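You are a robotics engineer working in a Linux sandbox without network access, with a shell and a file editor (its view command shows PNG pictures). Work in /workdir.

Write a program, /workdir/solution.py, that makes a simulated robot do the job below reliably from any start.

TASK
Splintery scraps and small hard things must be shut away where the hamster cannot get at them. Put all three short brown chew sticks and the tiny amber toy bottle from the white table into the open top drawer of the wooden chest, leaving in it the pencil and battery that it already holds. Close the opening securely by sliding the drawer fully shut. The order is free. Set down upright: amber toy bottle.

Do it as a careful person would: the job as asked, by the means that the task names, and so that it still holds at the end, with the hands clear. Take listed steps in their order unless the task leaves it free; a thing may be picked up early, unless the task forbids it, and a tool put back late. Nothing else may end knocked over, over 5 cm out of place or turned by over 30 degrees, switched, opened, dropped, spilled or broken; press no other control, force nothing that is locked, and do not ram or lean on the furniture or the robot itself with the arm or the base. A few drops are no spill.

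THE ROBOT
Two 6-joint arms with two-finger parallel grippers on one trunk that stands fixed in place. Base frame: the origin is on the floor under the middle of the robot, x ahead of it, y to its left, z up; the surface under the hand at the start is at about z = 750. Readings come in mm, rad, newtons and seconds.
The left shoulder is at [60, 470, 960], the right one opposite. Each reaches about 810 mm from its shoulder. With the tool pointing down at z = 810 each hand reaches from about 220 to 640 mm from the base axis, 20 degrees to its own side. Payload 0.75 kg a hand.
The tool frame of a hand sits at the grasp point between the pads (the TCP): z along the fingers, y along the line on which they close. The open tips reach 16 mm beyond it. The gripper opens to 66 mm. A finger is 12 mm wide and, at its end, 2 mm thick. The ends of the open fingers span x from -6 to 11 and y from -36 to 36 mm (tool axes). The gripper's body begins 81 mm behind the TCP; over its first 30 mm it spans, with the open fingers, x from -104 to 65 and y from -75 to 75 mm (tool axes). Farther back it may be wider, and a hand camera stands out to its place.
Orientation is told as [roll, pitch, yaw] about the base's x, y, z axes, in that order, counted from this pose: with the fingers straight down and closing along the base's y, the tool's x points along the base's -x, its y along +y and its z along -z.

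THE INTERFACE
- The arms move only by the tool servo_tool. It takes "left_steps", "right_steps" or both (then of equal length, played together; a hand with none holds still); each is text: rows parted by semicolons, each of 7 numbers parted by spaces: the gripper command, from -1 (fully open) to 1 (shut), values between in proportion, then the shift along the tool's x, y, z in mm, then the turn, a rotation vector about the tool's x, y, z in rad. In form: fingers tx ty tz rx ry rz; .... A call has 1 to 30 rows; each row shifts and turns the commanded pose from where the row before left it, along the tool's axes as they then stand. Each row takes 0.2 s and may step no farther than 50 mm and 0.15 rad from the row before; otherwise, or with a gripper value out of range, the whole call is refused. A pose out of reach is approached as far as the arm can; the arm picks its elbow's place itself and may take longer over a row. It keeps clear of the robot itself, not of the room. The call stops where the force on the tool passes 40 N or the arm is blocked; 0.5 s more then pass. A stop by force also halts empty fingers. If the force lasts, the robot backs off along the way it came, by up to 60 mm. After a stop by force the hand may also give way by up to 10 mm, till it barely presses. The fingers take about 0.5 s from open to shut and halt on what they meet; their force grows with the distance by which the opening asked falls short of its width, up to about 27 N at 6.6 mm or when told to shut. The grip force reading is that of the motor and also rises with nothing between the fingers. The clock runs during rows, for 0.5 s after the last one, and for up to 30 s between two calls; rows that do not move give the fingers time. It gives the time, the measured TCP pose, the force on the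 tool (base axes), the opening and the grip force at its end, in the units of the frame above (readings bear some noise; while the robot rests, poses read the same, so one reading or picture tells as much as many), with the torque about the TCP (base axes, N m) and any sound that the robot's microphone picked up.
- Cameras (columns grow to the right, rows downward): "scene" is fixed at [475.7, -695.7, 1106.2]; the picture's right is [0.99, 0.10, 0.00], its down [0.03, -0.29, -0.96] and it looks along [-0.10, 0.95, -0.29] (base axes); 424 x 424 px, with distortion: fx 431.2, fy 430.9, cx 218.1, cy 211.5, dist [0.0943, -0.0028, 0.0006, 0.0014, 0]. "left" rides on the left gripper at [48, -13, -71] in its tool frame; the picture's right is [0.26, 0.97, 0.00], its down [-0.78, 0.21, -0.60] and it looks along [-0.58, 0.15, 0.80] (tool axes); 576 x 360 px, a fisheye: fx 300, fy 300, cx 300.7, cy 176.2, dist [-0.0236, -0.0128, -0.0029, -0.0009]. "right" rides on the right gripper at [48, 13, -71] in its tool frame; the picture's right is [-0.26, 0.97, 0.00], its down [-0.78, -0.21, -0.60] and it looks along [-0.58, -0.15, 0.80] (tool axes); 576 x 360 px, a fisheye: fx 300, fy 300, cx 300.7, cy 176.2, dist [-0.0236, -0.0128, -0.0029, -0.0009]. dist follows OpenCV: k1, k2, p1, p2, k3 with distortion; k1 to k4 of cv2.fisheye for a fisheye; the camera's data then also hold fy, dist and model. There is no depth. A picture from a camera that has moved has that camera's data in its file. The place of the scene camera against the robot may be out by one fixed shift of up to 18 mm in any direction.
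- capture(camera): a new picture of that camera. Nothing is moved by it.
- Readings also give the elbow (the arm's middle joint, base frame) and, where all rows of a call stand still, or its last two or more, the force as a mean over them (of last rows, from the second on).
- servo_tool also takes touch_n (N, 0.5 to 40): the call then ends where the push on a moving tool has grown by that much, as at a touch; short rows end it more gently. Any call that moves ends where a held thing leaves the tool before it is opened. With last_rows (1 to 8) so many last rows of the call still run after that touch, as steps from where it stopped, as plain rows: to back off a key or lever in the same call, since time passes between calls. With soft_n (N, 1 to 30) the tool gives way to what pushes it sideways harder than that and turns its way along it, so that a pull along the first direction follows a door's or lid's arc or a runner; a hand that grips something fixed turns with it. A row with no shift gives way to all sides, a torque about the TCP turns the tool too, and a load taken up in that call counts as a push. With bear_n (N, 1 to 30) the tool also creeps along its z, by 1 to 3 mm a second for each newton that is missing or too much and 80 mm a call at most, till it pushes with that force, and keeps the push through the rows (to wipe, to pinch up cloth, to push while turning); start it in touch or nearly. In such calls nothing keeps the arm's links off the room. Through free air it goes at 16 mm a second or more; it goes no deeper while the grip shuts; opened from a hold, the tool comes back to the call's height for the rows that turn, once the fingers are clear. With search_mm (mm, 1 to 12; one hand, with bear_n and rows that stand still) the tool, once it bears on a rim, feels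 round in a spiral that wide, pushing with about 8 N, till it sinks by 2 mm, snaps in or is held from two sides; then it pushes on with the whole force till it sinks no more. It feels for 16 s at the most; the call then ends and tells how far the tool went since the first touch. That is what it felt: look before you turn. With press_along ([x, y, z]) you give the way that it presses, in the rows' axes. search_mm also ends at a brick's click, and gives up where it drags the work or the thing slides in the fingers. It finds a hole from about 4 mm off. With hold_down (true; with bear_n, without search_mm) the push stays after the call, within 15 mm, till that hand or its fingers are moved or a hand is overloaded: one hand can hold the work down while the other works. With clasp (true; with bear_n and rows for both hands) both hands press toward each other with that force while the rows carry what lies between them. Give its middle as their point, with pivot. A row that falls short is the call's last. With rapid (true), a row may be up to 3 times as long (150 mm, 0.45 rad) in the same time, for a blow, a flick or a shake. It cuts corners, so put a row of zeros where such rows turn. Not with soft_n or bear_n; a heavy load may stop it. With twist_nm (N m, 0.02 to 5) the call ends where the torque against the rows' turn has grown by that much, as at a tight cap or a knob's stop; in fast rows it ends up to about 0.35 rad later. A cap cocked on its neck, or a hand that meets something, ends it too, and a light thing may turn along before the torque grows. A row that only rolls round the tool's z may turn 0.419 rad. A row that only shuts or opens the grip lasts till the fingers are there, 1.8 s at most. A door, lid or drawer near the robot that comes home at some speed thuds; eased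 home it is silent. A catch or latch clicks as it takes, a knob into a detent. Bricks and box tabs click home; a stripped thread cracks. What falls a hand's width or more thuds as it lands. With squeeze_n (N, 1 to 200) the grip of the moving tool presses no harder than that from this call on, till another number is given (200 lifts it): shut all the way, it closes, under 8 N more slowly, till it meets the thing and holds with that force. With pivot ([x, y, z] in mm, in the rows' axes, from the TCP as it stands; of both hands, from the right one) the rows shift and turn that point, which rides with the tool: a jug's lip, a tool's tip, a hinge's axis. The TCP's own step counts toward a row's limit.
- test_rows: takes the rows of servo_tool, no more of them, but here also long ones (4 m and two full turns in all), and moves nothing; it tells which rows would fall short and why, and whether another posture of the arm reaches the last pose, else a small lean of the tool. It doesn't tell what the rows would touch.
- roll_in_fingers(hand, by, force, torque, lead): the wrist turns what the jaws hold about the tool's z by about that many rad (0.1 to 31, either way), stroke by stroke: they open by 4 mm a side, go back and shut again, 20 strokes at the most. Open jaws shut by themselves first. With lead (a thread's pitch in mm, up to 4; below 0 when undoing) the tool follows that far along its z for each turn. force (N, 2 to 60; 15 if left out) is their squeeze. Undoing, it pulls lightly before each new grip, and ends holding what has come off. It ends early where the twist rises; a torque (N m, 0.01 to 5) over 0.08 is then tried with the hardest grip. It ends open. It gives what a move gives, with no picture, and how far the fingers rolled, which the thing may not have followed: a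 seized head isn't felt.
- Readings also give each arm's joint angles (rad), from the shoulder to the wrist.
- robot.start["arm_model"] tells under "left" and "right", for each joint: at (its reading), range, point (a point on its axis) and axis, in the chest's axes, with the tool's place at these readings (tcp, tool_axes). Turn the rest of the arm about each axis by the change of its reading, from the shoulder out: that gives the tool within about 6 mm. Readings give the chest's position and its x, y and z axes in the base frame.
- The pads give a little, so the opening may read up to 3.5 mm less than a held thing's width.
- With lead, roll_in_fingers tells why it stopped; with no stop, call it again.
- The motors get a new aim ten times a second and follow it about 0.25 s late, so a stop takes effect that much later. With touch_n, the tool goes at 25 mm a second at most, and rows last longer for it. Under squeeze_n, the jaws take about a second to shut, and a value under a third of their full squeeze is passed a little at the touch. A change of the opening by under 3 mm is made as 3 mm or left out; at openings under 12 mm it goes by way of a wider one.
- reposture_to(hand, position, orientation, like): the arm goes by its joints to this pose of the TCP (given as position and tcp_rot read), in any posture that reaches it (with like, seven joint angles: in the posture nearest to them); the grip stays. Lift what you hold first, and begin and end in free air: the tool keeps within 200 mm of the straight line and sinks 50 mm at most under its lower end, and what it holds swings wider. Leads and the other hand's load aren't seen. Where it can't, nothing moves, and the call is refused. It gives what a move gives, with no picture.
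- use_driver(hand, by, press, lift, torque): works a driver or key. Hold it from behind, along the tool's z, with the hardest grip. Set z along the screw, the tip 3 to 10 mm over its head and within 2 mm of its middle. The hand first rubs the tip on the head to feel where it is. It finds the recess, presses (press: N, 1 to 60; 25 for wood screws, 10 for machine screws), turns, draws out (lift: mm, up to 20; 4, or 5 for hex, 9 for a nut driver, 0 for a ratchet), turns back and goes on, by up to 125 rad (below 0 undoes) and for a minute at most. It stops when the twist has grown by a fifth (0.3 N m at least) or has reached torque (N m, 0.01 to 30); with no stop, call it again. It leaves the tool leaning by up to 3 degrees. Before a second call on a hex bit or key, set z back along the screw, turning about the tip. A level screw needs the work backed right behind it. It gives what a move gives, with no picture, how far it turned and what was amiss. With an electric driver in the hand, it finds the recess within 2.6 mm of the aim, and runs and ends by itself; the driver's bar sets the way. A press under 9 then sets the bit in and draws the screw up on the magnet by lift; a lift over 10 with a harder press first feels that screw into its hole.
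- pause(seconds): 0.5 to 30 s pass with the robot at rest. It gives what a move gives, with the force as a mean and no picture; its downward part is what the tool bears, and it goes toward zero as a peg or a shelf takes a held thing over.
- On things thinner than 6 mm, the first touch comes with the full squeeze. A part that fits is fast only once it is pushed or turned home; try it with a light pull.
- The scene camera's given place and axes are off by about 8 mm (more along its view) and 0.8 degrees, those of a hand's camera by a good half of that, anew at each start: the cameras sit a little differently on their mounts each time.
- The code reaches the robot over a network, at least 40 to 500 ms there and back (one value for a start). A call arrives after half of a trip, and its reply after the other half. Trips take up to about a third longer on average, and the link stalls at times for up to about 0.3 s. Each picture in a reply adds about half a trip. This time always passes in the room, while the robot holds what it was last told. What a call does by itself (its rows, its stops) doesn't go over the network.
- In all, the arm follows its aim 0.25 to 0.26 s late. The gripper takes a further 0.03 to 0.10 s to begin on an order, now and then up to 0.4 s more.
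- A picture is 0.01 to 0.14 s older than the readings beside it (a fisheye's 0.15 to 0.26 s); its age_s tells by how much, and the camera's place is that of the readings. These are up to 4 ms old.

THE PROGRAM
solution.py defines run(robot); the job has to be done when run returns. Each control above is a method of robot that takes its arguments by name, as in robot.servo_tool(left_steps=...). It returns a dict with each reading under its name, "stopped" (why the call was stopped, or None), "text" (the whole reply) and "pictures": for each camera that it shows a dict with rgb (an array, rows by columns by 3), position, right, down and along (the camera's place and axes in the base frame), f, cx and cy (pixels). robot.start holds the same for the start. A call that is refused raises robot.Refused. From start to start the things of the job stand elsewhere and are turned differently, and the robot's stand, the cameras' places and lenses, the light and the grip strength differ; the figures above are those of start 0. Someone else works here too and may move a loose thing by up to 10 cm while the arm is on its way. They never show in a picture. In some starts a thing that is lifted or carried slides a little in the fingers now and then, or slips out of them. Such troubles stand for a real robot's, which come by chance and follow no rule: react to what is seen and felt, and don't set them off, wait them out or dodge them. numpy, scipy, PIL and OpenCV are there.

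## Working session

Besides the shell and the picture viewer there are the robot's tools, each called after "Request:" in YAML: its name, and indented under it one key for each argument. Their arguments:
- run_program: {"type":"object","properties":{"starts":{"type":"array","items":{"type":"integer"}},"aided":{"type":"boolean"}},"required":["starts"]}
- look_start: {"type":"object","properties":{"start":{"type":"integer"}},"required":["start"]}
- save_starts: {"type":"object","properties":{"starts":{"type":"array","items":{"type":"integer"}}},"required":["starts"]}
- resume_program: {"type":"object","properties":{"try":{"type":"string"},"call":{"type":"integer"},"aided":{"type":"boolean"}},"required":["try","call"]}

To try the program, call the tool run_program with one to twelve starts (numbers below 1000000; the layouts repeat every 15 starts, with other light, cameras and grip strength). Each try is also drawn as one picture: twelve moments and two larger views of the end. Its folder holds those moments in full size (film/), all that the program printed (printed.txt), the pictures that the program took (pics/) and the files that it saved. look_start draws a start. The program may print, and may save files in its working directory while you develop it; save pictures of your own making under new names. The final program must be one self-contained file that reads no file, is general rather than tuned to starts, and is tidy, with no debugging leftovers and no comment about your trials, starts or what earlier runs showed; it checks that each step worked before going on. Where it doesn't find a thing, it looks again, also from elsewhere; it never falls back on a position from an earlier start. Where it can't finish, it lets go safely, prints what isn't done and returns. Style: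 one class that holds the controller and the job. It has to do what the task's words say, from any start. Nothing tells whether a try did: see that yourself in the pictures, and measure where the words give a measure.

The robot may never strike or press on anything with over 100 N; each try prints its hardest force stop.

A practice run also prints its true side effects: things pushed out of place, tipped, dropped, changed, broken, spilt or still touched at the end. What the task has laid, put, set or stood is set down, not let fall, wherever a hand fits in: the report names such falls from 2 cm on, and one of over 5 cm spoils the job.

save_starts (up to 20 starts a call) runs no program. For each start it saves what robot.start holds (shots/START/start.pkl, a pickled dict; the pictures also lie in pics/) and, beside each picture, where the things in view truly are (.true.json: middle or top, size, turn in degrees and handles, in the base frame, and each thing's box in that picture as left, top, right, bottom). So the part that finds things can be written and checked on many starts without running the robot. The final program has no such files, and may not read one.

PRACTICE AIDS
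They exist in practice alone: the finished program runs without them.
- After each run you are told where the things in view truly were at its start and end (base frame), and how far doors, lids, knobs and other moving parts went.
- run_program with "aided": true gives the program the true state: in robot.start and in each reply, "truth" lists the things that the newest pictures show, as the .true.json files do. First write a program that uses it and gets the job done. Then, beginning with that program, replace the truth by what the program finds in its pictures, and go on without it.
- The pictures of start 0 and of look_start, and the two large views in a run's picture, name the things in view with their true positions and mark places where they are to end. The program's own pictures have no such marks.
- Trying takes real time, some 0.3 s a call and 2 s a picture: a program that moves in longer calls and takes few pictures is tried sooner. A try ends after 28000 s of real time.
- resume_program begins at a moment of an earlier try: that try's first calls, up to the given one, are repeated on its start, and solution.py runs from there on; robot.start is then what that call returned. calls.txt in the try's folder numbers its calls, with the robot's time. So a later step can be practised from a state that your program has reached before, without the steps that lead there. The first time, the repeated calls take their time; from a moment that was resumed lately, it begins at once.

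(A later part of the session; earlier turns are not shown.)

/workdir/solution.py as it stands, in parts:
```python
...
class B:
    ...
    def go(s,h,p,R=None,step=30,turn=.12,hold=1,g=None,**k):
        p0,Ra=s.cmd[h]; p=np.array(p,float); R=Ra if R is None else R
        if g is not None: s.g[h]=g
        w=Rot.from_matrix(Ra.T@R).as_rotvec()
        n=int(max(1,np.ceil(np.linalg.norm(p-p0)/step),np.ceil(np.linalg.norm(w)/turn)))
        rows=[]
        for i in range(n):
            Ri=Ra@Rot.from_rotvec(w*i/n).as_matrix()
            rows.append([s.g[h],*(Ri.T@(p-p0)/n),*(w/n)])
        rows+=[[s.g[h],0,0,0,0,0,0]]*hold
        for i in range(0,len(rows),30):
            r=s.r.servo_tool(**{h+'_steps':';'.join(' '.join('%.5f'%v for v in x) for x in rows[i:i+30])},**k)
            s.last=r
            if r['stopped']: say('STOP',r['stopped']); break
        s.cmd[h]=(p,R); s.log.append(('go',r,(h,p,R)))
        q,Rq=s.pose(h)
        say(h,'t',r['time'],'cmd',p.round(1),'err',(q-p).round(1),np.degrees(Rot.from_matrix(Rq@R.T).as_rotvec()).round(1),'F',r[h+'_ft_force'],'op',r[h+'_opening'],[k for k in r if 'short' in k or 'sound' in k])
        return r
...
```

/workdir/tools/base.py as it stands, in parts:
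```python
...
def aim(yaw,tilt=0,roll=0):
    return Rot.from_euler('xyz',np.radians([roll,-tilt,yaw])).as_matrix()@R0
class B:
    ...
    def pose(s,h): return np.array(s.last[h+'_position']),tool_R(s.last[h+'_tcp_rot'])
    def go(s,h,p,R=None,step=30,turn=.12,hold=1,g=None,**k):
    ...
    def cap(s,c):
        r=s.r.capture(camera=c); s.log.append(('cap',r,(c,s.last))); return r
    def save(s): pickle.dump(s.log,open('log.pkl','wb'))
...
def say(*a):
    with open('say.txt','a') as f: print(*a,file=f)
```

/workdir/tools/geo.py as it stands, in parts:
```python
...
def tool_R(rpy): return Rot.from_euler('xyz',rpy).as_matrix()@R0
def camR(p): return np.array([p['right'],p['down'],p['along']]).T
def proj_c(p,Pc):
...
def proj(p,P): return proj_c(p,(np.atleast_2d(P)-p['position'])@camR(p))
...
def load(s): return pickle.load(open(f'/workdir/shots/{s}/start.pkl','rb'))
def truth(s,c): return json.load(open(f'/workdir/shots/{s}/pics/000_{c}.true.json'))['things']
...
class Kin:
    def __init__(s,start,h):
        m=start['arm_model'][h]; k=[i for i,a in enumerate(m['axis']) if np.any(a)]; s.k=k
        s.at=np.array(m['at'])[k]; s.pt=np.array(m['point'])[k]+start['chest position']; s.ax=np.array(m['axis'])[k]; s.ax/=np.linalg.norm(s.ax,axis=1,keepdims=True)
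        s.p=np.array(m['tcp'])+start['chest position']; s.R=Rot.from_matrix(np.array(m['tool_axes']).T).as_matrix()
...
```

View /workdir/view/a.png

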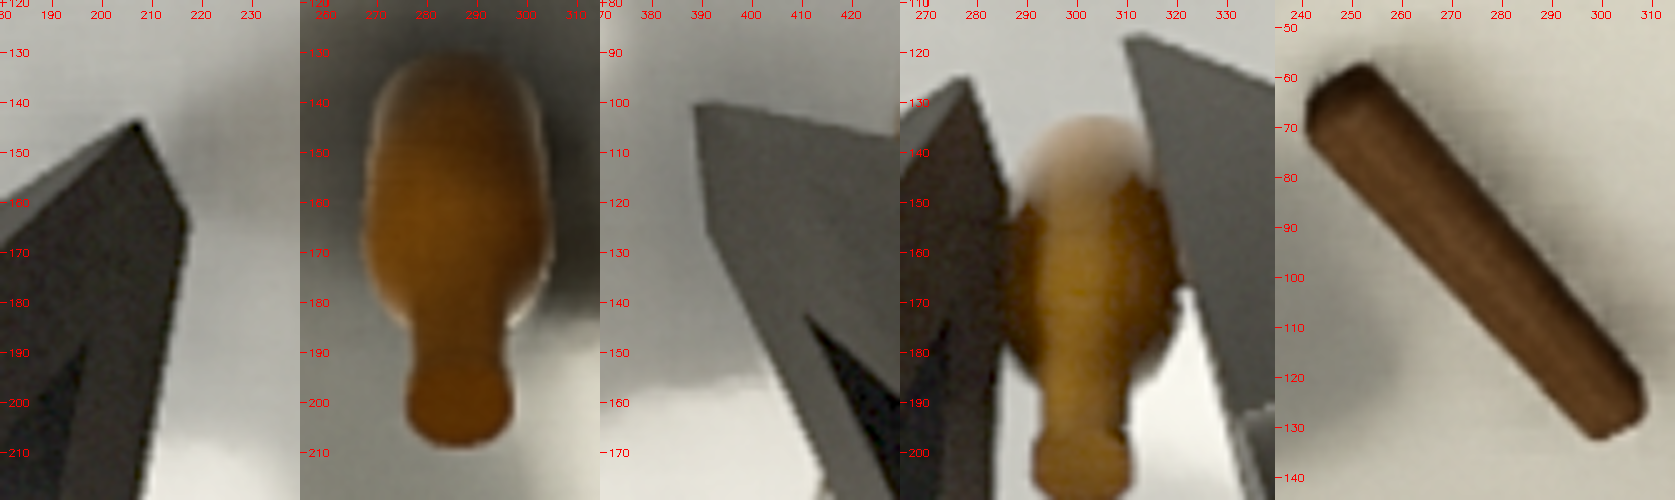

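```bash
cd /workdir && cat > tools/seg0.py <<'E'
import sys; sys.path.insert(0,'/workdir/tools')
from geo import *
def balance(rgb):
    im=cv2.GaussianBlur(rgb.astype(np.float32),(0,0),0.7)
    lo=im.min(2); hi=im.max(2)
    m=(lo>0.55*np.percentile(lo,95))&(hi<250)&(lo>0.6*hi)
    w=np.median(im[m],0) if m.sum()>500 else np.ones(3)
    return im*(w.mean()/w).astype(np.float32)
def blobs(rgb):
    im=balance(rgb); R,G,B=im.transpose(2,0,1)
    c=(R-B)/(R+B+20)
    n,lab,st,cen=cv2.connectedComponentsWithStats((c>0.22).astype(np.uint8))
    return im,c,n,lab,st,cen
def contour(im,lab,i):
    m=(lab==i).astype(np.uint8); x,y,w,h=cv2.boundingRect(m); x0,y0=max(x-6,0),max(y-6,0)
    sl=np.s_[y0:y+h+6,x0:x+w+6]; m=m[sl]; B=im[sl][...,2]
    near=cv2.dilate(m,np.ones((5,5))); ring=(cv2.dilate(m,np.ones((9,9)))-near).astype(np.float32)
    bg=cv2.GaussianBlur(B*ring,(0,0),3)/(cv2.GaussianBlur(ring,(0,0),3)+1e-6); fg=np.median(B[m>0])
    a=np.clip((bg-B)/np.maximum(bg-fg,5),0,1)*near; a[cv2.erode(m,np.ones((3,3)))>0]=1
    A=cv2.resize(a.astype(np.float32),None,fx=4,fy=4,interpolation=cv2.INTER_LINEAR)>0.5
    cs=cv2.findContours(A.astype(np.uint8),cv2.RETR_EXTERNAL,cv2.CHAIN_APPROX_NONE)[0]
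    c=max(cs,key=len)[:,0]; return (c+.5)/4-.5+[x0,y0], np.percentile(B[ring>0],10)
def model(t):
    c=np.array(t['centre'],float); c[2]=np.mean(t['foot_top_z']); Rz=Rot.from_euler('z',t['yaw'],degrees=True).as_matrix()
    a=np.linspace(0,2*np.pi,24,endpoint=False)
    if 'stick' in t['name']:
        a=np.arange(8)*np.pi/4+np.pi/8; r=5.5/np.cos(np.pi/8)
        return c+np.vstack([np.c_[np.full(8,x),r*np.cos(a),r*np.sin(a)] for x in(-35,35)])@Rz.T
    if 'bottle' in t['name']: return c+np.vstack([np.c_[r*np.cos(a),r*np.sin(a),np.full(24,z-16.5)] for r,z in((5.7,0),(6,18),(2.7,33))])
    if 'bowl' in t['name']: return c+np.vstack([np.c_[r*np.cos(a),r*np.sin(a),np.full(24,z-16.5)] for r,z in((22,0),(41.5,33))])
DIR=np.c_[np.cos(np.arange(24)*np.pi/12),np.sin(np.arange(24)*np.pi/12)]
def pnp(p,things):
    im,c,n,lab,st,cen=blobs(p['rgb']); R=camR(p); obs=[]
    for t in things:
        if not any(k in t['name'] for k in('stick','bottle','bowl')) or t['tilt']>3: continue
        M=model(t); uv=proj(p,M); area=cv2.contourArea(cv2.convexHull(uv.astype(np.float32)))
        best=None
        for i in range(1,n):
            d=np.linalg.norm(cen[i]-uv.mean(0))
            if d<40 and 0.55<st[i,4]/area<1.4 and (best is None or d<best[0]): best=(d,i)
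        if best is None: continue
        i=best[1]; x,y,w,h=st[i,:4]
        if x<3 or y<3 or x+w>573 or y+h>357: continue
        con,lo=contour(im,lab,i)
        if lo<45: continue
        obs.append((M,(con@DIR.T).max(0),t['name']))
    d=[t for t in things if t['name'].endswith('inside')]
    def res(x):
        Rr=Rot.from_rotvec(x[3:6]).as_matrix()@R
        return np.concatenate([((proj_c(p,(M-p['position']-x[:3])@Rr)@DIR.T).max(0)-s+x[6]) for M,s,_ in obs]+[x[:3]/30])
    if len(obs)<3: return None
    o=least_squares(res,np.zeros(7),loss='soft_l1',f_scale=.7,x_scale=[1,1,1,.003,.003,.003,1])
    f=o.fun[:-3].reshape(len(obs),-1)
    return p['position']+o.x[:3],Rot.from_rotvec(o.x[3:6]).as_matrix()@R,np.sqrt((f**2).mean(1)),o.x[6]
if __name__=='__main__':
    np.set_printoptions(precision=1,suppress=True,linewidth=200)
    for s in (0,7,6):
        L=pickle.load(open(f'runs/003_start{s}/log.pkl','rb'))
        for k,r,e in L:
            if k!='cap': continue
            h,last=e; p=r['pictures'][h]; o=pnp(p,r['truth'])
            if o is None: continue
            pos,R,f,g=o
            Rt=tool_R(last[h+'_tcp_rot']); t=np.array(last[h+'_position']); dR=R@camR(p).T
            tcp=pos+dR@(t-p['position']); w=np.degrees(Rot.from_matrix(dR).as_rotvec())
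            print(s,t.round(),np.degrees(last[h+'_tcp_rot']).round(),'rms',f,'dtcp',tcp-t,'tool',(tcp-t)@Rt,'w',w,'wtool',w@Rt)
E
python3 tools/seg0.py
```

```text
0 [ 397. -121.  954.] [-0.  0.  0.] rms [0.7 0.4 0.5] dtcp [-2.2  8.5 -4.1] tool [2.2 8.5 4.1] w [-2.3 -4.8  3.2] wtool [ 2.4 -4.8 -3.2]
0 [ 350. -122.  891.] [-1.  1.  0.] rms [0.7 0.4 0.4] dtcp [-0.6  7.3 -2.6] tool [0.5 7.4 2.5] w [-1.5 -4.1  4. ] wtool [ 1.6 -4.2 -3.9]
0 [ 398. -121.  855.] [0. 0. 0.] rms [1.  0.5 0.5] dtcp [-0.8  6.5 -2.3] tool [0.8 6.5 2.3] w [-1.5 -3.9  4.2] wtool [ 1.5 -3.9 -4.2]
0 [ 400. -198.  892.] [  1. -14.  60.] rms [0.8 0.9 0.3 4.9] dtcp [-3.1  4.5 -1.6] tool [-1.9  4.9  2.2] w [-2.  -3.7  4. ] wtool [ 3.1 -0.1 -4.9]
0 [401. -51. 904.] [  0.   0. -40.] rms [ 1.   1.1  0.2 19.9] dtcp [-0.4  6.2  0.5] tool [ 4.3  4.6 -0.5] w [-0.9 -4.   3.3] wtool [-1.9 -3.7 -3.3]
0 [350. -99. 920.] [ -1.  -1. -70.] rms [0.5 0.5 0.7] dtcp [3.6 8.3 0.7] tool [ 6.6  6.2 -0.9] w [-1.7 -3.5  3.4] wtool [-2.7 -2.8 -3.3]
0 [ 399. -119.  953.] [ 0. -0.  0.] rms [0.6 0.4 0.4] dtcp [-2.   8.4 -4.5] tool [2.  8.4 4.5] w [-2.3 -4.8  3.2] wtool [ 2.3 -4.7 -3.3]
0 [ 299. -248.  927.] [ 0.  1. 30.] rms [0.5 0.4 0.4] dtcp [ 0.5  5.6 -0.9] tool [-3.3  4.6  0.9] w [-1.9 -3.8  4.1] wtool [ 3.6 -2.4 -4.1]
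0 [ 399. -122.  954.] [ 1. -0.  0.] rms [0.7 0.4 0.4] dtcp [-1.3  6.8 -4. ] tool [1.3 6.7 4. ] w [-1.8 -4.6  3.2] wtool [ 1.8 -4.6 -3.2]
7 [ 350. -118.  955.] [ 0. -1.  0.] rms [0.6 0.6 0.4 6.9] dtcp [-7.4  2.3  6.4] tool [ 7.3  2.3 -6.4] w [ 3.8  1.2 -3.8] wtool [-3.7  1.1  3.9]
7 [ 302. -120.  890.] [-1.  1.  0.] rms [ 0.6  0.6  0.3  0.3 20.4] dtcp [-7.5  3.5  8.4] tool [ 7.6  3.4 -8.4] w [ 3.3  1.5 -4.6] wtool [-3.4  1.6  4.6]
7 [ 348. -122.  855.] [ 0. -0.  0.] rms [0.5 0.5 0.4 0.4] dtcp [-6.5  5.2  7. ] tool [ 6.5  5.2 -7. ] w [ 2.4  0.8 -4.8] wtool [-2.4  0.8  4.9]
7 [ 348. -198.  843.] [-0.  1. 30.] rms [0.6 0.5 0.6 0.7] dtcp [-6.1  2.9  5.5] tool [ 3.9  5.6 -5.4] w [ 3.4  0.  -5.6] wtool [-3.1 -1.6  5.5]
7 [ 349. -200.  894.] [  0. -14.  60.] rms [0.6 0.4 0.5 0.4] dtcp [-4.  -1.7  7.2] tool [ 1.6  2.7 -7.8] w [ 3.9  0.4 -5.6] wtool [-0.8 -3.2  5.9]
7 [ 400. -101.  855.] [  1. -20.  -0.] rms [0.7 0.5 0.4] dtcp [-9.9  3.7  6.1] tool [ 7.1  3.8 -9.2] w [ 2.9  1.7 -4.6] wtool [-1.1  1.6  5.3]
7 [352. -52. 905.] [  0.  -0. -40.] rms [ 1.3  0.6 19.7] dtcp [-4.2  5.2 12.5] tool [  6.5   1.3 -12.5] w [ 4.3  2.3 -4.2] wtool [-1.8  4.5  4.2]
7 [ 302. -101.  921.] [ -1.  -1. -70.] rms [0.6 0.2 0.4] dtcp [-5.6 11.1  4.4] tool [12.3 -1.5 -4.6] w [ 2.   1.2 -4.4] wtool [0.5 2.4 4.4]
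7 [ 348. -120.  947.] [-0.  0. -0.] rms [0.6 0.6 0.4 8.1] dtcp [-6.9  2.5  7.2] tool [ 6.9  2.5 -7.2] w [ 3.7  1.3 -3.9] wtool [-3.7  1.3  3.9]
7 [ 250. -249.  926.] [-0.  1. 30.] rms [0.4 0.4 0.5 3.4] dtcp [-8.8  5.4  7.5] tool [ 5.   9.  -7.5] w [ 2.9  0.8 -4.9] wtool [-3.  -0.8  4.9]
7 [ 350. -122.  954.] [ 1. -1.  0.] rms [0.3 0.5 0.3] dtcp [-6.8  7.3 12.1] tool [  6.7   7.4 -12.1] w [ 2.6  1.8 -4.3] wtool [-2.6  1.8  4.3]
6 [ 352. -170.  958.] [ 0. -1.  0.] rms [0.5 0.4 0.3] dtcp [ 6.4  8.2 -6.8] tool [-6.3  8.1  6.9] w [-2.7 -5.9  2.3] wtool [ 2.6 -5.9 -2.4]
6 [ 300. -171.  893.] [-1.  1. -0.] rms [0.5 0.4 0.3] dtcp [ 7.8  7.2 -7. ] tool [-7.9  7.3  6.8] w [-1.7 -5.4  3.3] wtool [ 1.8 -5.5 -3.2]
6 [ 348. -170.  854.] [-0. -0. -0.] rms [0.7 0.5 0.4] dtcp [ 7.5  7.1 -6.2] tool [-7.5  7.2  6.2] w [-1.9 -5.   3.5] wtool [ 1.9 -5.  -3.5]
6 [ 348. -249.  842.] [ 0.  1. 30.] rms [0.9 0.5 1.1] dtcp [ 6.7  7.7 -5.9] tool [-9.8  3.3  5.7] w [-1.3 -4.1  4.1] wtool [ 3.2 -2.9 -4. ]
6 [ 348. -249.  895.] [  1. -14.  60.] rms [0.9 0.8 3.5] dtcp [6.9 4.3 3. ] tool [-7.6 -3.8 -1.2] w [-1.5 -1.9  5. ] wtool [ 1.1  0.4 -5.4]
6 [ 350. -101.  904.] [  0.  -0. -40.] rms [ 1.1  0.8  0.2 20.6] dtcp [ 6.2  1.  -3.8] tool [-4.1  4.7  3.8] w [-1.5 -5.4  3. ] wtool [-2.3 -5.  -3. ]
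6 [ 349. -170.  949.] [ 0. -0. -0.] rms [0.5 0.4 0.3] dtcp [ 7.1  7.4 -6.7] tool [-7.   7.4  6.7] w [-2.4 -5.8  2.5] wtool [ 2.4 -5.8 -2.5]
6 [ 250. -299.  930.] [-0.  1. 30.] rms [0.7 0.4 0.1 3.1] dtcp [10.6  4.4 -4.3] tool [-11.5  -1.5   4.1] w [-1.5 -4.3  3.5] wtool [ 3.5 -3.  -3.5]
6 [ 348. -173.  952.] [ 0. -0.  0.] rms [0.5 0.5 0.3] dtcp [ 7.3  7.7 -6.1] tool [-7.3  7.6  6.2] w [-2.5 -5.6  2.4] wtool [ 2.5 -5.6 -2.5]
```

```bash
cd /workdir && cat > tools/fit0.py <<'E'
import sys; sys.path.insert(0,'/workdir/tools')
from seg0 import *
np.set_printoptions(precision=1,suppress=True,linewidth=200)
def gather(p,things):
    im,c,n,lab,st,cen=blobs(p['rgb']); obs=[]
    for t in things:
        if not any(k in t['name'] for k in('stick','bottle')) or t['tilt']>3: continue
        M=model(t); uv=proj(p,M); area=cv2.contourArea(cv2.convexHull(uv.astype(np.float32)))
        best=None
        for i in range(1,n):
            d=np.linalg.norm(cen[i]-uv.mean(0))
            if d<45 and 0.55<st[i,4]/area<1.4 and (best is None or d<best[0]): best=(d,i)
        if best is None: continue
        i=best[1]; x,y,w,h=st[i,:4]
        if x<3 or y<3 or x+w>573 or y+h>357: continue
        con,lo=contour(im,lab,i)
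        if lo<45: continue
        s=(con@DIR.T).max(0); m=(uv@DIR.T).max(0)
        if np.abs((s[:12]+s[12:])-(m[:12]+m[12:])).max()>0.15*(m[:12]+m[12:]).max()+2: continue
        obs.append((M,s))
    return obs
for run in sys.argv[1:]:
    L=pickle.load(open(f'runs/{run}/log.pkl','rb'))
    for hand in('right','left'):
        K=Kin(L[0][1],hand); V=[]
        for k,r,e in L:
            if k!='cap' or e[0]!=hand: continue
            h,last=e; p=r['pictures'][h]; o=gather(p,r['truth'])
            t=np.array(last[h+'_position']); Rt=tool_R(last[h+'_tcp_rot'])
            if o: V.append((p,o,np.array(last[h+'_joint angles'])[K.k],t,Rt))
        if len(V)<3: continue
        for mode in('twist','joint','both'):
            def res(x):
                out=[]
                for p,obs,q,t,Rt in V:
                    J=K.fk(q,True)[2]; d=np.zeros(6)
                    if mode!='twist': d+=J@x[:6]
                    if mode!='joint': d+=x[6:12]
                    dR=Rot.from_rotvec(d[3:]).as_matrix()
                    pos=t+d[:3]+dR@(p['position']-t+Rt@x[12:15]); R=dR@Rot.from_rotvec(Rt@x[15:18]).as_matrix()@camR(p)
                    out+=[((proj_c(p,(M-pos)@R)@DIR.T).max(0)-s+x[18])*.3 for M,s in obs]
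                return np.concatenate(out+[x[:6]/.08,x[6:9]/10,x[9:12]/.08,x[12:15]/4,x[15:18]/.008])
            o=least_squares(res,np.zeros(19),loss='soft_l1',f_scale=.5,x_scale=[.003]*6+[1]*3+[.003]*3+[1]*3+[.003]*3+[1]); x=o.x
            f=o.fun[:-18]/.3
            print(run,hand,mode,len(V),'cost %.1f med %.2f'%(o.cost,np.median(abs(f))),'dq',np.degrees(x[:6]),'t',x[6:9],'w',np.degrees(x[9:12]),'cam',x[12:15],np.degrees(x[15:18]))
E
python3 tools/fit0.py 003_start0 003_start7 003_start6
```

```text
003_start0 right twist 12 cost 40.1 med 0.74 dq [0. 0. 0. 0. 0. 0.] t [-1.1  7.9  0.9] w [-2.7 -4.6  6.4] cam [0.2 4.1 4.4] [0.1 0.1 2.6]
003_start0 right joint 12 cost 15.9 med 0.52 dq [ 1.5  0.2 -0.2 -3.5 -1.1 -1.2] t [ 0. -0. -0.] w [-0.  0. -0.] cam [3.4 2.1 0.9] [-0.1 -0.7 -0. ]
003_start0 right both 12 cost 11.9 med 0.45 dq [ 1.   0.4 -0.5 -3.3 -1.2 -0.7] t [-5.5  1.7 -0.5] w [-0.4 -0.8  1. ] cam [0.6 1.9 0. ] [-0.1 -0.1 -0. ]
003_start7 right twist 12 cost 66.0 med 0.95 dq [0. 0. 0. 0. 0. 0.] t [-1.1  3.  -0.9] w [ 4.9  1.7 -6.1] cam [ 4.1 -3.1 -7.1] [ 0.3 -0.1 -1.4]
003_start7 right joint 12 cost 17.9 med 0.43 dq [-0.9 -0.7  0.7  3.6 -1.6  2.3] t [0. 0. 0.] w [ 0. -0. -0.] cam [ 5.9  0.5 -4.6] [ 0.3 -0.6  0. ]
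003_start7 right both 12 cost 13.1 med 0.36 dq [-0.9  0.   0.   3.3 -1.9  1.8] t [-4.8 -2.7  3. ] w [ 0.1  0.1 -0.7] cam [ 4.   0.9 -4.7] [ 0.2 -0.1  0. ]
003_start6 right twist 12 cost 61.6 med 0.95 dq [0. 0. 0. 0. 0. 0.] t [-1.7 11.4  1.4] w [-4.1 -5.8  9.1] cam [-7.3  6.  11.4] [ 0.2 -0.3  6.3]
003_start6 right joint 12 cost 14.7 med 0.43 dq [ 1.8 -0.   0.2 -4.2 -1.5  0.3] t [-0.  0.  0.] w [0. 0. 0.] cam [-3.8  1.9  5.4] [-0.1 -1.2 -0. ]
003_start6 right both 12 cost 12.7 med 0.40 dq [ 1.3  0.1  0.1 -4.1 -1.6  0.7] t [-4.1  2.7 -0.2] w [-0.3 -0.7  0.8] cam [-6.   0.9  4.4] [-0.2 -0.7 -0. ]
```

```bash
cd /workdir && cat > exp.py <<'E'
def run(robot):
    b=B(robot)
    b.go('left',[330,450,1000],aim(0))
    h='right'
    c=robot.start['pictures']['scene']['position']
    for yaw,g in ((0,-1),(90,-1),(90,1),(-80,-0.2)):
        b.go(h,[400,-200,800],aim(yaw),g=g,hold=3); b.cap('scene')
    b.go(h,[400,-200,950],aim(0),g=-1,hold=3)
    b.save()
E
cat tools/base.py exp.py > solution.py
```

```text
(no output)
```

Request:
run_program:
  starts: [11]
  aided: true

```text
start 11: the program ran to its end; ended at 24 s after 10 calls; force stops 0; side effects: none; picture: runs/007_start11/film.png
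truly, at the start (base frame, mm): chew stick middle [345.0, -58.0, 755.0], turned -55.0 degrees; top right craft chest drawer inside top [573.0, 256.0, 790.0], turned -90.0 degrees; chew stick middle [555.0, -98.0, 755.0], turned 132.0 degrees; chew stick middle [489.0, -93.0, 755.0], turned -83.0 degrees; amber toy bottle middle [350.0, -111.0, 766.0], turned -11.0 degrees; top right craft chest drawer middle [519.0, 256.0, 805.0], slid to 340.0 (shut 0.0, open 343.0); pencil middle [544.0, 259.0, 794.0], turned -73.0 degrees; aa battery middle [645.0, 244.0, 797.0], turned -70.0 degrees; teaspoon middle [580.0, -170.0, 757.0], turned 5.0 degrees; feed bowl middle [560.0, -260.0, 767.0], turned -90.0 degrees; bamboo feeding tongs middle [571.0, -340.0, 754.0], turned -90.0 degrees; tongs arm middle [572.0, -329.0, 754.0], turned to -0.0 degrees (shut 0.0, open 8.0); kitchen scale tare button middle [674.0, -255.0, 769.0], slid to -0.0 (shut 0.0, open 2.0)
truly, at the end (base frame, mm): chew stick middle [345.0, -58.0, 755.0], turned -55.0 degrees; top right craft chest drawer inside top [573.0, 256.0, 790.0], turned -90.0 degrees; chew stick middle [555.0, -98.0, 755.0], turned 132.0 degrees; chew stick middle [489.0, -93.0, 755.0], turned -83.0 degrees; amber toy bottle middle [350.0, -111.0, 766.0], turned -11.0 degrees; top right craft chest drawer middle [519.0, 256.0, 805.0], slid to 340.0 (shut 0.0, open 343.0); feed bowl middle [560.0, -260.0, 767.0], turned -90.0 degrees; bamboo feeding tongs middle [571.0, -340.0, 754.0], turned -90.0 degrees; teaspoon middle [580.0, -170.0, 757.0], turned 5.0 degrees; tongs arm middle [572.0, -329.0, 754.0], turned to -0.0 degrees (shut 0.0, open 8.0); kitchen scale tare button middle [674.0, -255.0, 769.0], slid to -0.0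 (shut 0.0, open 2.0); apple piece middle [558.0, -462.0, 767.0], turned -84.0 degrees; pencil middle [544.0, 259.0, 794.0], turned -73.0 degrees; wooden board middle [565.0, -470.0, 756.0], turned -88.0 degrees; blue mini plate middle [692.0, -398.0, 756.0], turned -57.0 degrees; kitchen scale middle [760.0, -200.0, 759.0], turned -90.0 degrees
truly, parts that move: top right craft chest drawer slides from 0 (shut) to 343 (open) mm: 340 at the start, 340 to 340 on the way, 340 at the end; tongs arm turns from 0 (shut) to 8 (open) degrees: -0 at the start, -0 to -0 on the way, -0 at the end; kitchen scale tare button slides from 0 (shut) to 2 (open) mm: -0 at the start, -0 to -0 on the way, -0 at the end
```

```bash
cd /workdir && python3 - <<'E'
import sys; sys.path.insert(0,'/workdir/tools')
from geo import *
from PIL import Image
L=pickle.load(open('runs/007_start11/log.pkl','rb')); out=[]
for k,r,e in L:
    if k!='cap': continue
    p=r['pictures']['scene']; last=e[1]; t=np.array(last['right_position']); R=tool_R(last['right_tcp_rot'])
    # grid in vertical plane through the tool, across the view
    c=proj(p,t+[0,0,90])[0]; x0,y0=int(c[0])-110,int(c[1])-130; K=2
    im=np.pad(p['rgb'],((200,200),(200,200),(0,0)))[y0+200:y0+450,x0+200:x0+420]
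    im=cv2.resize((255*(im/255.)**.55).astype(np.uint8),None,fx=K,fy=K,interpolation=cv2.INTER_CUBIC)
    for a in range(-120,121,20):
        for z in range(-20,201,20):
            u=(proj(p,t+[a,0,z])[0]-[x0,y0]+.5)*K
            cv2.circle(im,(int(u[0]),int(u[1])),2 if a==0 or z==0 or z==100 else 1,(255,0,0) if a==0 or z==0 or z==100 else (0,255,0),-1)
    out.append(im)
Image.fromarray(np.hstack(out)).save('view/a.png')
E
```

```text
(no output)
```

View /workdir/view/a.png

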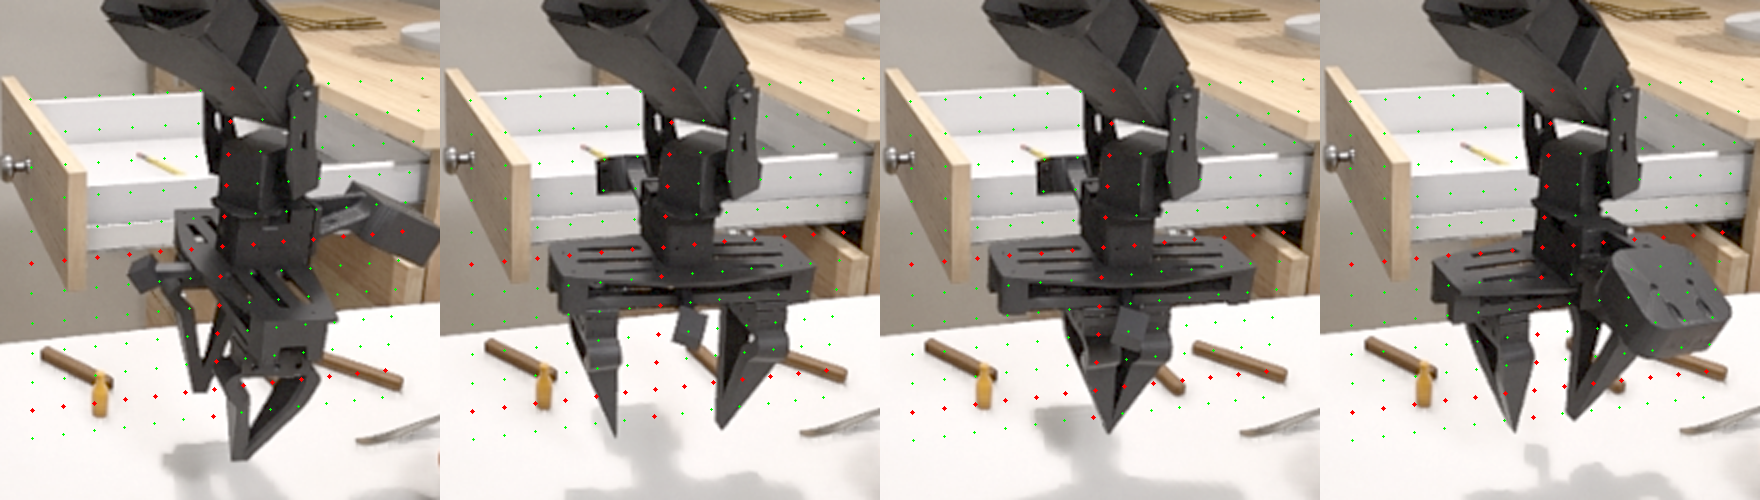

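```bash
cd /workdir
python3 - <<'E'
import sys; sys.path.insert(0,'/workdir/tools')
from seg0 import *
np.set_printoptions(precision=2,suppress=True,linewidth=200)
S={}
for s in range(60):
    d=load(s)
    for c in('scene','right','left'):
        p=d['pictures'][c]; im=balance(p['rgb']); R,G,B=im.transpose(2,0,1); w=(R-B)/(R+B+20); wl=np.percentile(im.min(2),90)
        for t in truth(s,c):
            if 'box' not in t or t['name'] not in('chew stick','amber toy bottle','feed bowl','pencil','bamboo feeding tongs'): continue
            x0,y0,x1,y1=t['box']
            if x0<0 or y0<0 or x1>=im.shape[1] or y1>=im.shape[0]: continue
            sl=np.s_[y0:y1+1,x0:x1+1]; m=w[sl]>0.25
            if (im[sl].max(2)<35).mean()>.05 or m.sum()<15: continue
            m=w[sl]>=np.percentile(w[sl][m],50); px=np.median(im[sl][m],0)
            S.setdefault((t['name'],c=='scene'),[]).append([np.median(w[sl][m]),px[1]/px[0],px[2]/px[0],px[0]/wl,(px[1]-px[2])/(px[0]-px[2])])
for k,v in sorted(S.items()):
    print(k,len(v)); print(np.percentile(v,[0,5,50,95,100],axis=0).T)
E
```

```text
('amber toy bottle', False) 81
[[0.44 0.49 0.58 0.65 0.7 ]
 [0.58 0.61 0.65 0.7  0.71]
 [0.11 0.15 0.2  0.31 0.35]
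 [0.45 0.51 0.71 0.83 0.92]
 [0.51 0.52 0.56 0.59 0.62]]
('amber toy bottle', True) 59
[[0.46 0.54 0.62 0.67 0.72]
 [0.61 0.61 0.65 0.69 0.71]
 [0.1  0.13 0.17 0.25 0.31]
 [0.5  0.58 0.7  0.82 0.85]
 [0.53 0.55 0.57 0.61 0.61]]
('bamboo feeding tongs', False) 32
[[0.29 0.31 0.39 0.56 0.59]
 [0.47 0.5  0.66 0.81 0.81]
 [0.16 0.23 0.36 0.49 0.51]
 [0.42 0.45 0.63 0.71 0.75]
 [0.33 0.35 0.48 0.64 0.65]]
('bamboo feeding tongs', True) 7
[[0.32 0.32 0.36 0.38 0.38]
 [0.78 0.78 0.8  0.82 0.83]
 [0.39 0.39 0.42 0.48 0.49]
 [0.46 0.46 0.57 0.62 0.63]
 [0.64 0.64 0.65 0.66 0.67]]
('chew stick', False) 201
[[0.28 0.31 0.36 0.43 0.48]
 [0.59 0.63 0.69 0.73 0.76]
 [0.25 0.3  0.41 0.49 0.54]
 [0.19 0.28 0.44 0.55 0.8 ]
 [0.42 0.44 0.47 0.5  0.52]]
('chew stick', True) 175
[[0.3  0.35 0.41 0.47 0.56]
 [0.56 0.6  0.65 0.7  0.73]
 [0.17 0.26 0.33 0.42 0.49]
 [0.2  0.25 0.32 0.47 0.6 ]
 [0.43 0.44 0.48 0.51 0.54]]
('feed bowl', False) 55
[[0.52 0.54 0.58 0.62 0.64]
 [0.38 0.44 0.49 0.51 0.53]
 [0.12 0.16 0.22 0.25 0.26]
 [0.37 0.47 0.65 0.74 0.86]
 [0.29 0.32 0.35 0.36 0.37]]
('feed bowl', True) 22
[[0.41 0.48 0.54 0.58 0.59]
 [0.48 0.48 0.53 0.57 0.58]
 [0.21 0.21 0.25 0.31 0.38]
 [0.56 0.57 0.75 0.8  0.82]
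 [0.33 0.34 0.35 0.37 0.38]]
('pencil', False) 62
[[0.29 0.35 0.45 0.55 0.56]
 [0.82 0.84 0.89 0.95 0.96]
 [0.21 0.26 0.35 0.45 0.52]
 [0.37 0.7  0.88 0.94 0.96]
 [0.76 0.8  0.83 0.9  0.93]]
('pencil', True) 29
[[0.27 0.28 0.33 0.4  0.41]
 [0.87 0.87 0.9  0.93 0.94]
 [0.38 0.39 0.47 0.54 0.55]
 [0.6  0.76 0.81 0.88 0.9 ]
 [0.77 0.78 0.8  0.86 0.87]]
```

```bash
cd /workdir && cat > tools/core0.py <<'E'
import pickle
from types import SimpleNamespace
import numpy as np
from scipy.spatial.transform import Rotation
np.set_printoptions(precision=1,suppress=True,linewidth=200)
def say(*a):
    with open('say.txt','a') as f: print(*a,file=f)
HANDS=('left','right')
DOWN=np.diag([-1.,1.,-1.])
FLANGE=np.array([[0,0,1.],[0,1,0],[-1,0,0]])
FRICTION_LEAD=np.array([[-3,-14,-12,-4,-8,-7],[3,22,7,4,8,7]])/1000
def rotation(v): return Rotation.from_rotvec(v).as_matrix()
def about(axis,a): return rotation(np.multiply.outer(a,np.eye(3)[axis]))
def axes_of(pose):
    pose=np.asarray(pose,float)
    return rotation(np.stack([pose[...,5],-pose[...,4],0*pose[...,3]],-1))@about(2,pose[...,3])@DOWN
def pose_of(p,axes):
    z=axes[...,2]; lean=z[...,:2]/np.sinc(np.arccos(np.clip(-z[...,2:],-1,1))/np.pi)
    pose=np.concatenate([p,0*p[...,:1],lean],-1)
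    rest=np.swapaxes(axes_of(pose),-1,-2)@axes
    pose[...,3]=np.arctan2(rest[...,0,1],rest[...,0,0])
    return pose
class Job:
    def __init__(self,robot):
        self.robot=robot; self.state=robot.start; self.arms={}; self.log=[('start',robot.start,None)]
        for hand in HANDS:
            m=robot.start['arm_model'][hand]; pts=np.array([m['point'][1],m['point'][3],m['point'][5],m['tcp']])
            self.arms[hand]=SimpleNamespace(shoulder=pts[0]+robot.start['chest position'],links=np.linalg.norm(np.diff(pts,axis=0),axis=1),
                offsets=np.zeros(6),lead=FRICTION_LEAD.copy(),grip=-1.,command=self.reading(hand))
    def reading(self,hand):
        return pose_of(np.array(self.state[hand+'_position']),Rotation.from_euler('xyz',self.state[hand+'_tcp_rot']).as_matrix()@DOWN)
    def joints(self,hand,pose):
        arm=self.arms[hand]; a,b,c=arm.links; axes=axes_of(pose)
        x,y,z=(pose[...,:3]-c*axes[...,2]-arm.shoulder).T
        d=np.sqrt(x*x+y*y+z*z); bend=np.arccos(np.clip((d*d-a*a-b*b)/(2*a*b),-1,1))
        heading=np.arctan2(y,x); rise=np.arctan2(z,np.hypot(x,y))+np.arctan2(b*np.sin(bend),a+b*np.cos(bend))
        fore=about(2,heading)@about(1,bend-rise)
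        m=np.swapaxes(fore,-1,-2)@axes@FLANGE.T
        return np.stack([heading,rise,bend,np.arctan2(m[...,1,0],-m[...,2,0]),np.arccos(np.clip(m[...,0,0],-1,1)),np.arctan2(m[...,0,1],m[...,0,2])],-1)
    def tool(self,hand,q):
        arm=self.arms[hand]; a,b,c=arm.links
        upper=about(2,q[...,0])@about(1,-q[...,1]); fore=upper@about(1,q[...,2])
        axes=fore@about(0,q[...,3])@about(1,q[...,4])@about(0,q[...,5])@FLANGE
        return arm.shoulder+a*upper[...,0]+b*fore[...,0]+c*axes[...,2],axes
    def pose(self,hand): return pose_of(*self.tool(hand,self.joints(hand,self.reading(hand))+self.arms[hand].offsets))
    def move(self,hand,goal,speed=150,rest=1,**options):
        arm=self.arms[hand]; goal=np.array(goal,float); here=self.pose(hand)
        span=max(np.linalg.norm((goal-here)[:3]),200*np.linalg.norm((goal-here)[3:]),1e-6)
        before,q=self.joints(hand,np.array([goal+(here-goal)*min(1,10/span),goal]))-arm.offsets
        old=self.joints(hand,self.reading(hand)); way=(q>before).astype(int); k=np.arange(6)
        lead=np.where(abs(q-old)<.0015,self.joints(hand,arm.command)-q,arm.lead[way,k])
        command=pose_of(*self.tool(hand,q+lead))
        d=command-arm.command; n=int(np.ceil(max(np.linalg.norm(d[:3]),220*np.linalg.norm(d[3:]),1e-3)/(.2*speed)))
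        path=arm.command+np.linspace(0,1,n+1)[:,None]*d; axes=axes_of(path); back=np.swapaxes(axes[:-1],1,2)
        rows=np.c_[np.full(n,arm.grip),np.einsum('nij,nj->ni',back,np.diff(path[:,:3],axis=0)),Rotation.from_matrix(back@axes[1:]).as_rotvec()]
        rows=np.vstack([rows]+[[arm.grip,0,0,0,0,0,0]]*rest)
        arm.command=command
        for i in range(0,len(rows),30):
            self.state=self.robot.servo_tool(**{hand+'_steps':';'.join(' '.join('%.5f'%v for v in r) for r in rows[i:i+30])},**options)
            if self.state['stopped']:
                say('STOP',self.state['stopped']); arm.command=self.reading(hand); break
        new=self.joints(hand,self.reading(hand))
        if not self.state['stopped']:
            m=(new-old)*(2*way-1)>.004; seen=q+lead-new
            m&=abs(seen-FRICTION_LEAD[way,k])<.015
            arm.lead[way[m],k[m]]+=.6*(seen-arm.lead[way,k])[m]
        e=self.pose(hand)-goal
        say(hand,self.state['time'],goal[:3],np.degrees(goal[3:]),'err',e[:3],np.degrees(e[3:]),'jerr',(1000*(new-q)).round(),'F',self.state[hand+'_ft_force'],[v for k_,v in self.state.items() if 'short' in k_ or 'sound' in k_])
        self.log.append(('go',{k_:v for k_,v in self.state.items() if k_ not in('text',)},(hand,goal,command)))
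    def grip(self,hand,opening,**o):
        a=self.arms[hand]; a.grip=1-opening/33
        self.state=self.robot.servo_tool(**{hand+'_steps':'%.3f 0 0 0 0 0 0'%a.grip},**o)
    def cap(self,c):
        r=self.robot.capture(camera=c); self.log.append(('cap',r,(c,self.state))); return r
    def ok(self,hand,pose):
        q=self.joints(hand,pose); return (q[...,2]>.28)&(q[...,4]>.25)&(q[...,4]<2.05)&(abs(q[...,5])<2.6)
    def view(self,hand,target,rng,dyaw):
        arm=self.arms[hand]; d=np.array(target[:2])-arm.shoulder[:2]; psi=np.arctan2(d[1],d[0])
        for t in np.radians(np.arange(0,50,3)):
            pose=np.array([0,0,0,psi+np.radians(dyaw),t*np.cos(psi),t*np.sin(psi)])
            pose[:3]=target-axes_of(pose)@(np.array([48,0,-71])+rng*np.array([-.37,0,.93]))
            pose[2]=max(pose[2],target[2]+90)
            if self.ok(hand,pose): return pose
        return pose
E
cat > exp.py <<'E'
def run(robot):
    j=Job(robot); T=robot.start['truth']
    D=np.array([t for t in T if t['name'].endswith('inside')][0]['top'])
    th=[t for t in T if t['name'] in('chew stick','amber toy bottle')]
    P=np.array([t['centre'] for t in th]); c=P.mean(0)
    j.move('right',[330,-420,1020,0,0,0])
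    for tg,rng,dy in((D+[-60,0,0],330,0),(D+[-80,0,0],270,45),(D+[-80,20,0],240,-35),(c,330,0)):
        j.move('left',j.view('left',tg,rng,dy),rest=2); j.cap('left')
    j.move('left',[330,450,1020,0,0,0])
    for tg,rng,dy in((c,330,40),(c,280,-35),(c,230,5)):
        j.move('right',j.view('right',tg,rng,dy),rest=2); j.cap('right')
    j.cap('scene')
    h='right'
    if D[1]>400:
        j.move('right',[330,-420,1020,0,0,0]); h='left'
    for t in sorted(th,key=lambda t:t['name'])[:3]:
        p=np.array(t['centre']); d=p[:2]-j.arms[h].shoulder[:2]; psi=np.arctan2(d[1],d[0])
        yaw=psi if 'bottle' in t['name'] else psi+(np.radians(t['yaw'])-psi+np.pi/2)%np.pi-np.pi/2
        for a in np.radians(np.arange(0,40,2)):
            pose=np.array([p[0],p[1],766,yaw,a*np.cos(psi),a*np.sin(psi)])
            if j.ok(h,pose): break
        pose[:3]=[p[0],p[1],750]-16*axes_of(pose)[:,2]
        j.move(h,pose+[0,0,170,0,0,0])
        for z in((110,50,25) if p[1]-D[1]<-330 or p[0]<D[0]-330 else (130,90)):
            j.move(h,pose+[0,0,z,0,0,0],rest=2,speed=100); j.cap(h)
        j.move(h,pose+[0,0,170,0,0,0])
    if h=='right': j.move('right',[330,-420,1020,0,0,0])
    h='left'; x0=D[0]-208; y=D[1]+(100 if D[1]<400 else -100)
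    def push(x):
        r=np.hypot(x-60,y-470); t=np.radians(np.interp(r,[380,700],[10,45])); psi=np.arctan2(y-470,x-60)
        pose=np.array([0,0,0,0,t*np.cos(psi),t*np.sin(psi)]); pose[:3]=[x,y,815]-16*axes_of(pose)[:,2]; return pose
    j.move(h,j.pose(h)*[1,1,0,1,1,1]+[0,0,1000,0,0,0]); j.move(h,push(x0-45)+[0,0,150,0,0,0]); j.grip(h,0); j.move(h,push(x0-45)); j.cap(h)
    for x in list(range(-10,310,40))+list(range(310,366,8)):
        j.move(h,push(x0+x),speed=30)
        say('   drawer',x,[t['now'] for t in j.state['truth'] if t['name'].endswith('drawer')])
        if j.state['stopped']: break
    j.cap(h); j.cap('scene')
    j.move(h,push(x0+260),speed=60); j.move(h,push(x0+260)+[0,0,120,0,0,0]); j.grip(h,66); j.cap(h)
    pickle.dump(j.log,open('log.pkl','wb'))
E
cat tools/core0.py exp.py > solution.py; python3 - <<'E'
import sys,pickle; sys.path.insert(0,'/workdir')
from solution import *
d=pickle.load(open('/workdir/shots/0/start.pkl','rb')); j=Job(SimpleNamespace(start=d))
for h in HANDS:
    print(j.reading(h),j.pose(h),np.round(j.joints(h,j.reading(h)),3).tolist(),d[h+'_joint angles'],j.arms[h].links)
p=np.array([400,-100,800,1.2,.3,-.2]); print((pose_of(*j.tool('right',j.joints('right',p)))-p).tolist())
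E
```

```text
[439.9 244.9 977.8  -0.   -0.    0. ] [439.9 244.9 977.8  -0.   -0.    0. ] [-0.536, 1.065, 1.232, 0.001, 1.416, -0.534] [0.534, 0.311, 0.0, 1.428, 0.0, 1.415, 0.532] [305.8 300.  199.7]
[ 336.  -110.3  993.8    0.    -0.    -0. ] [ 336.  -110.3  993.8    0.    -0.    -0. ] [0.915, 1.031, 1.126, 0.002, 1.488, 0.915] [0.915, 0.344, 0.0, 1.323, 0.003, 1.489, 0.915] [305.9 300.  199.8]
[0.0, -2.842170943040401e-14, 0.0, 2.220446049250313e-16, 0.0, 1.6653345369377348e-16]
```

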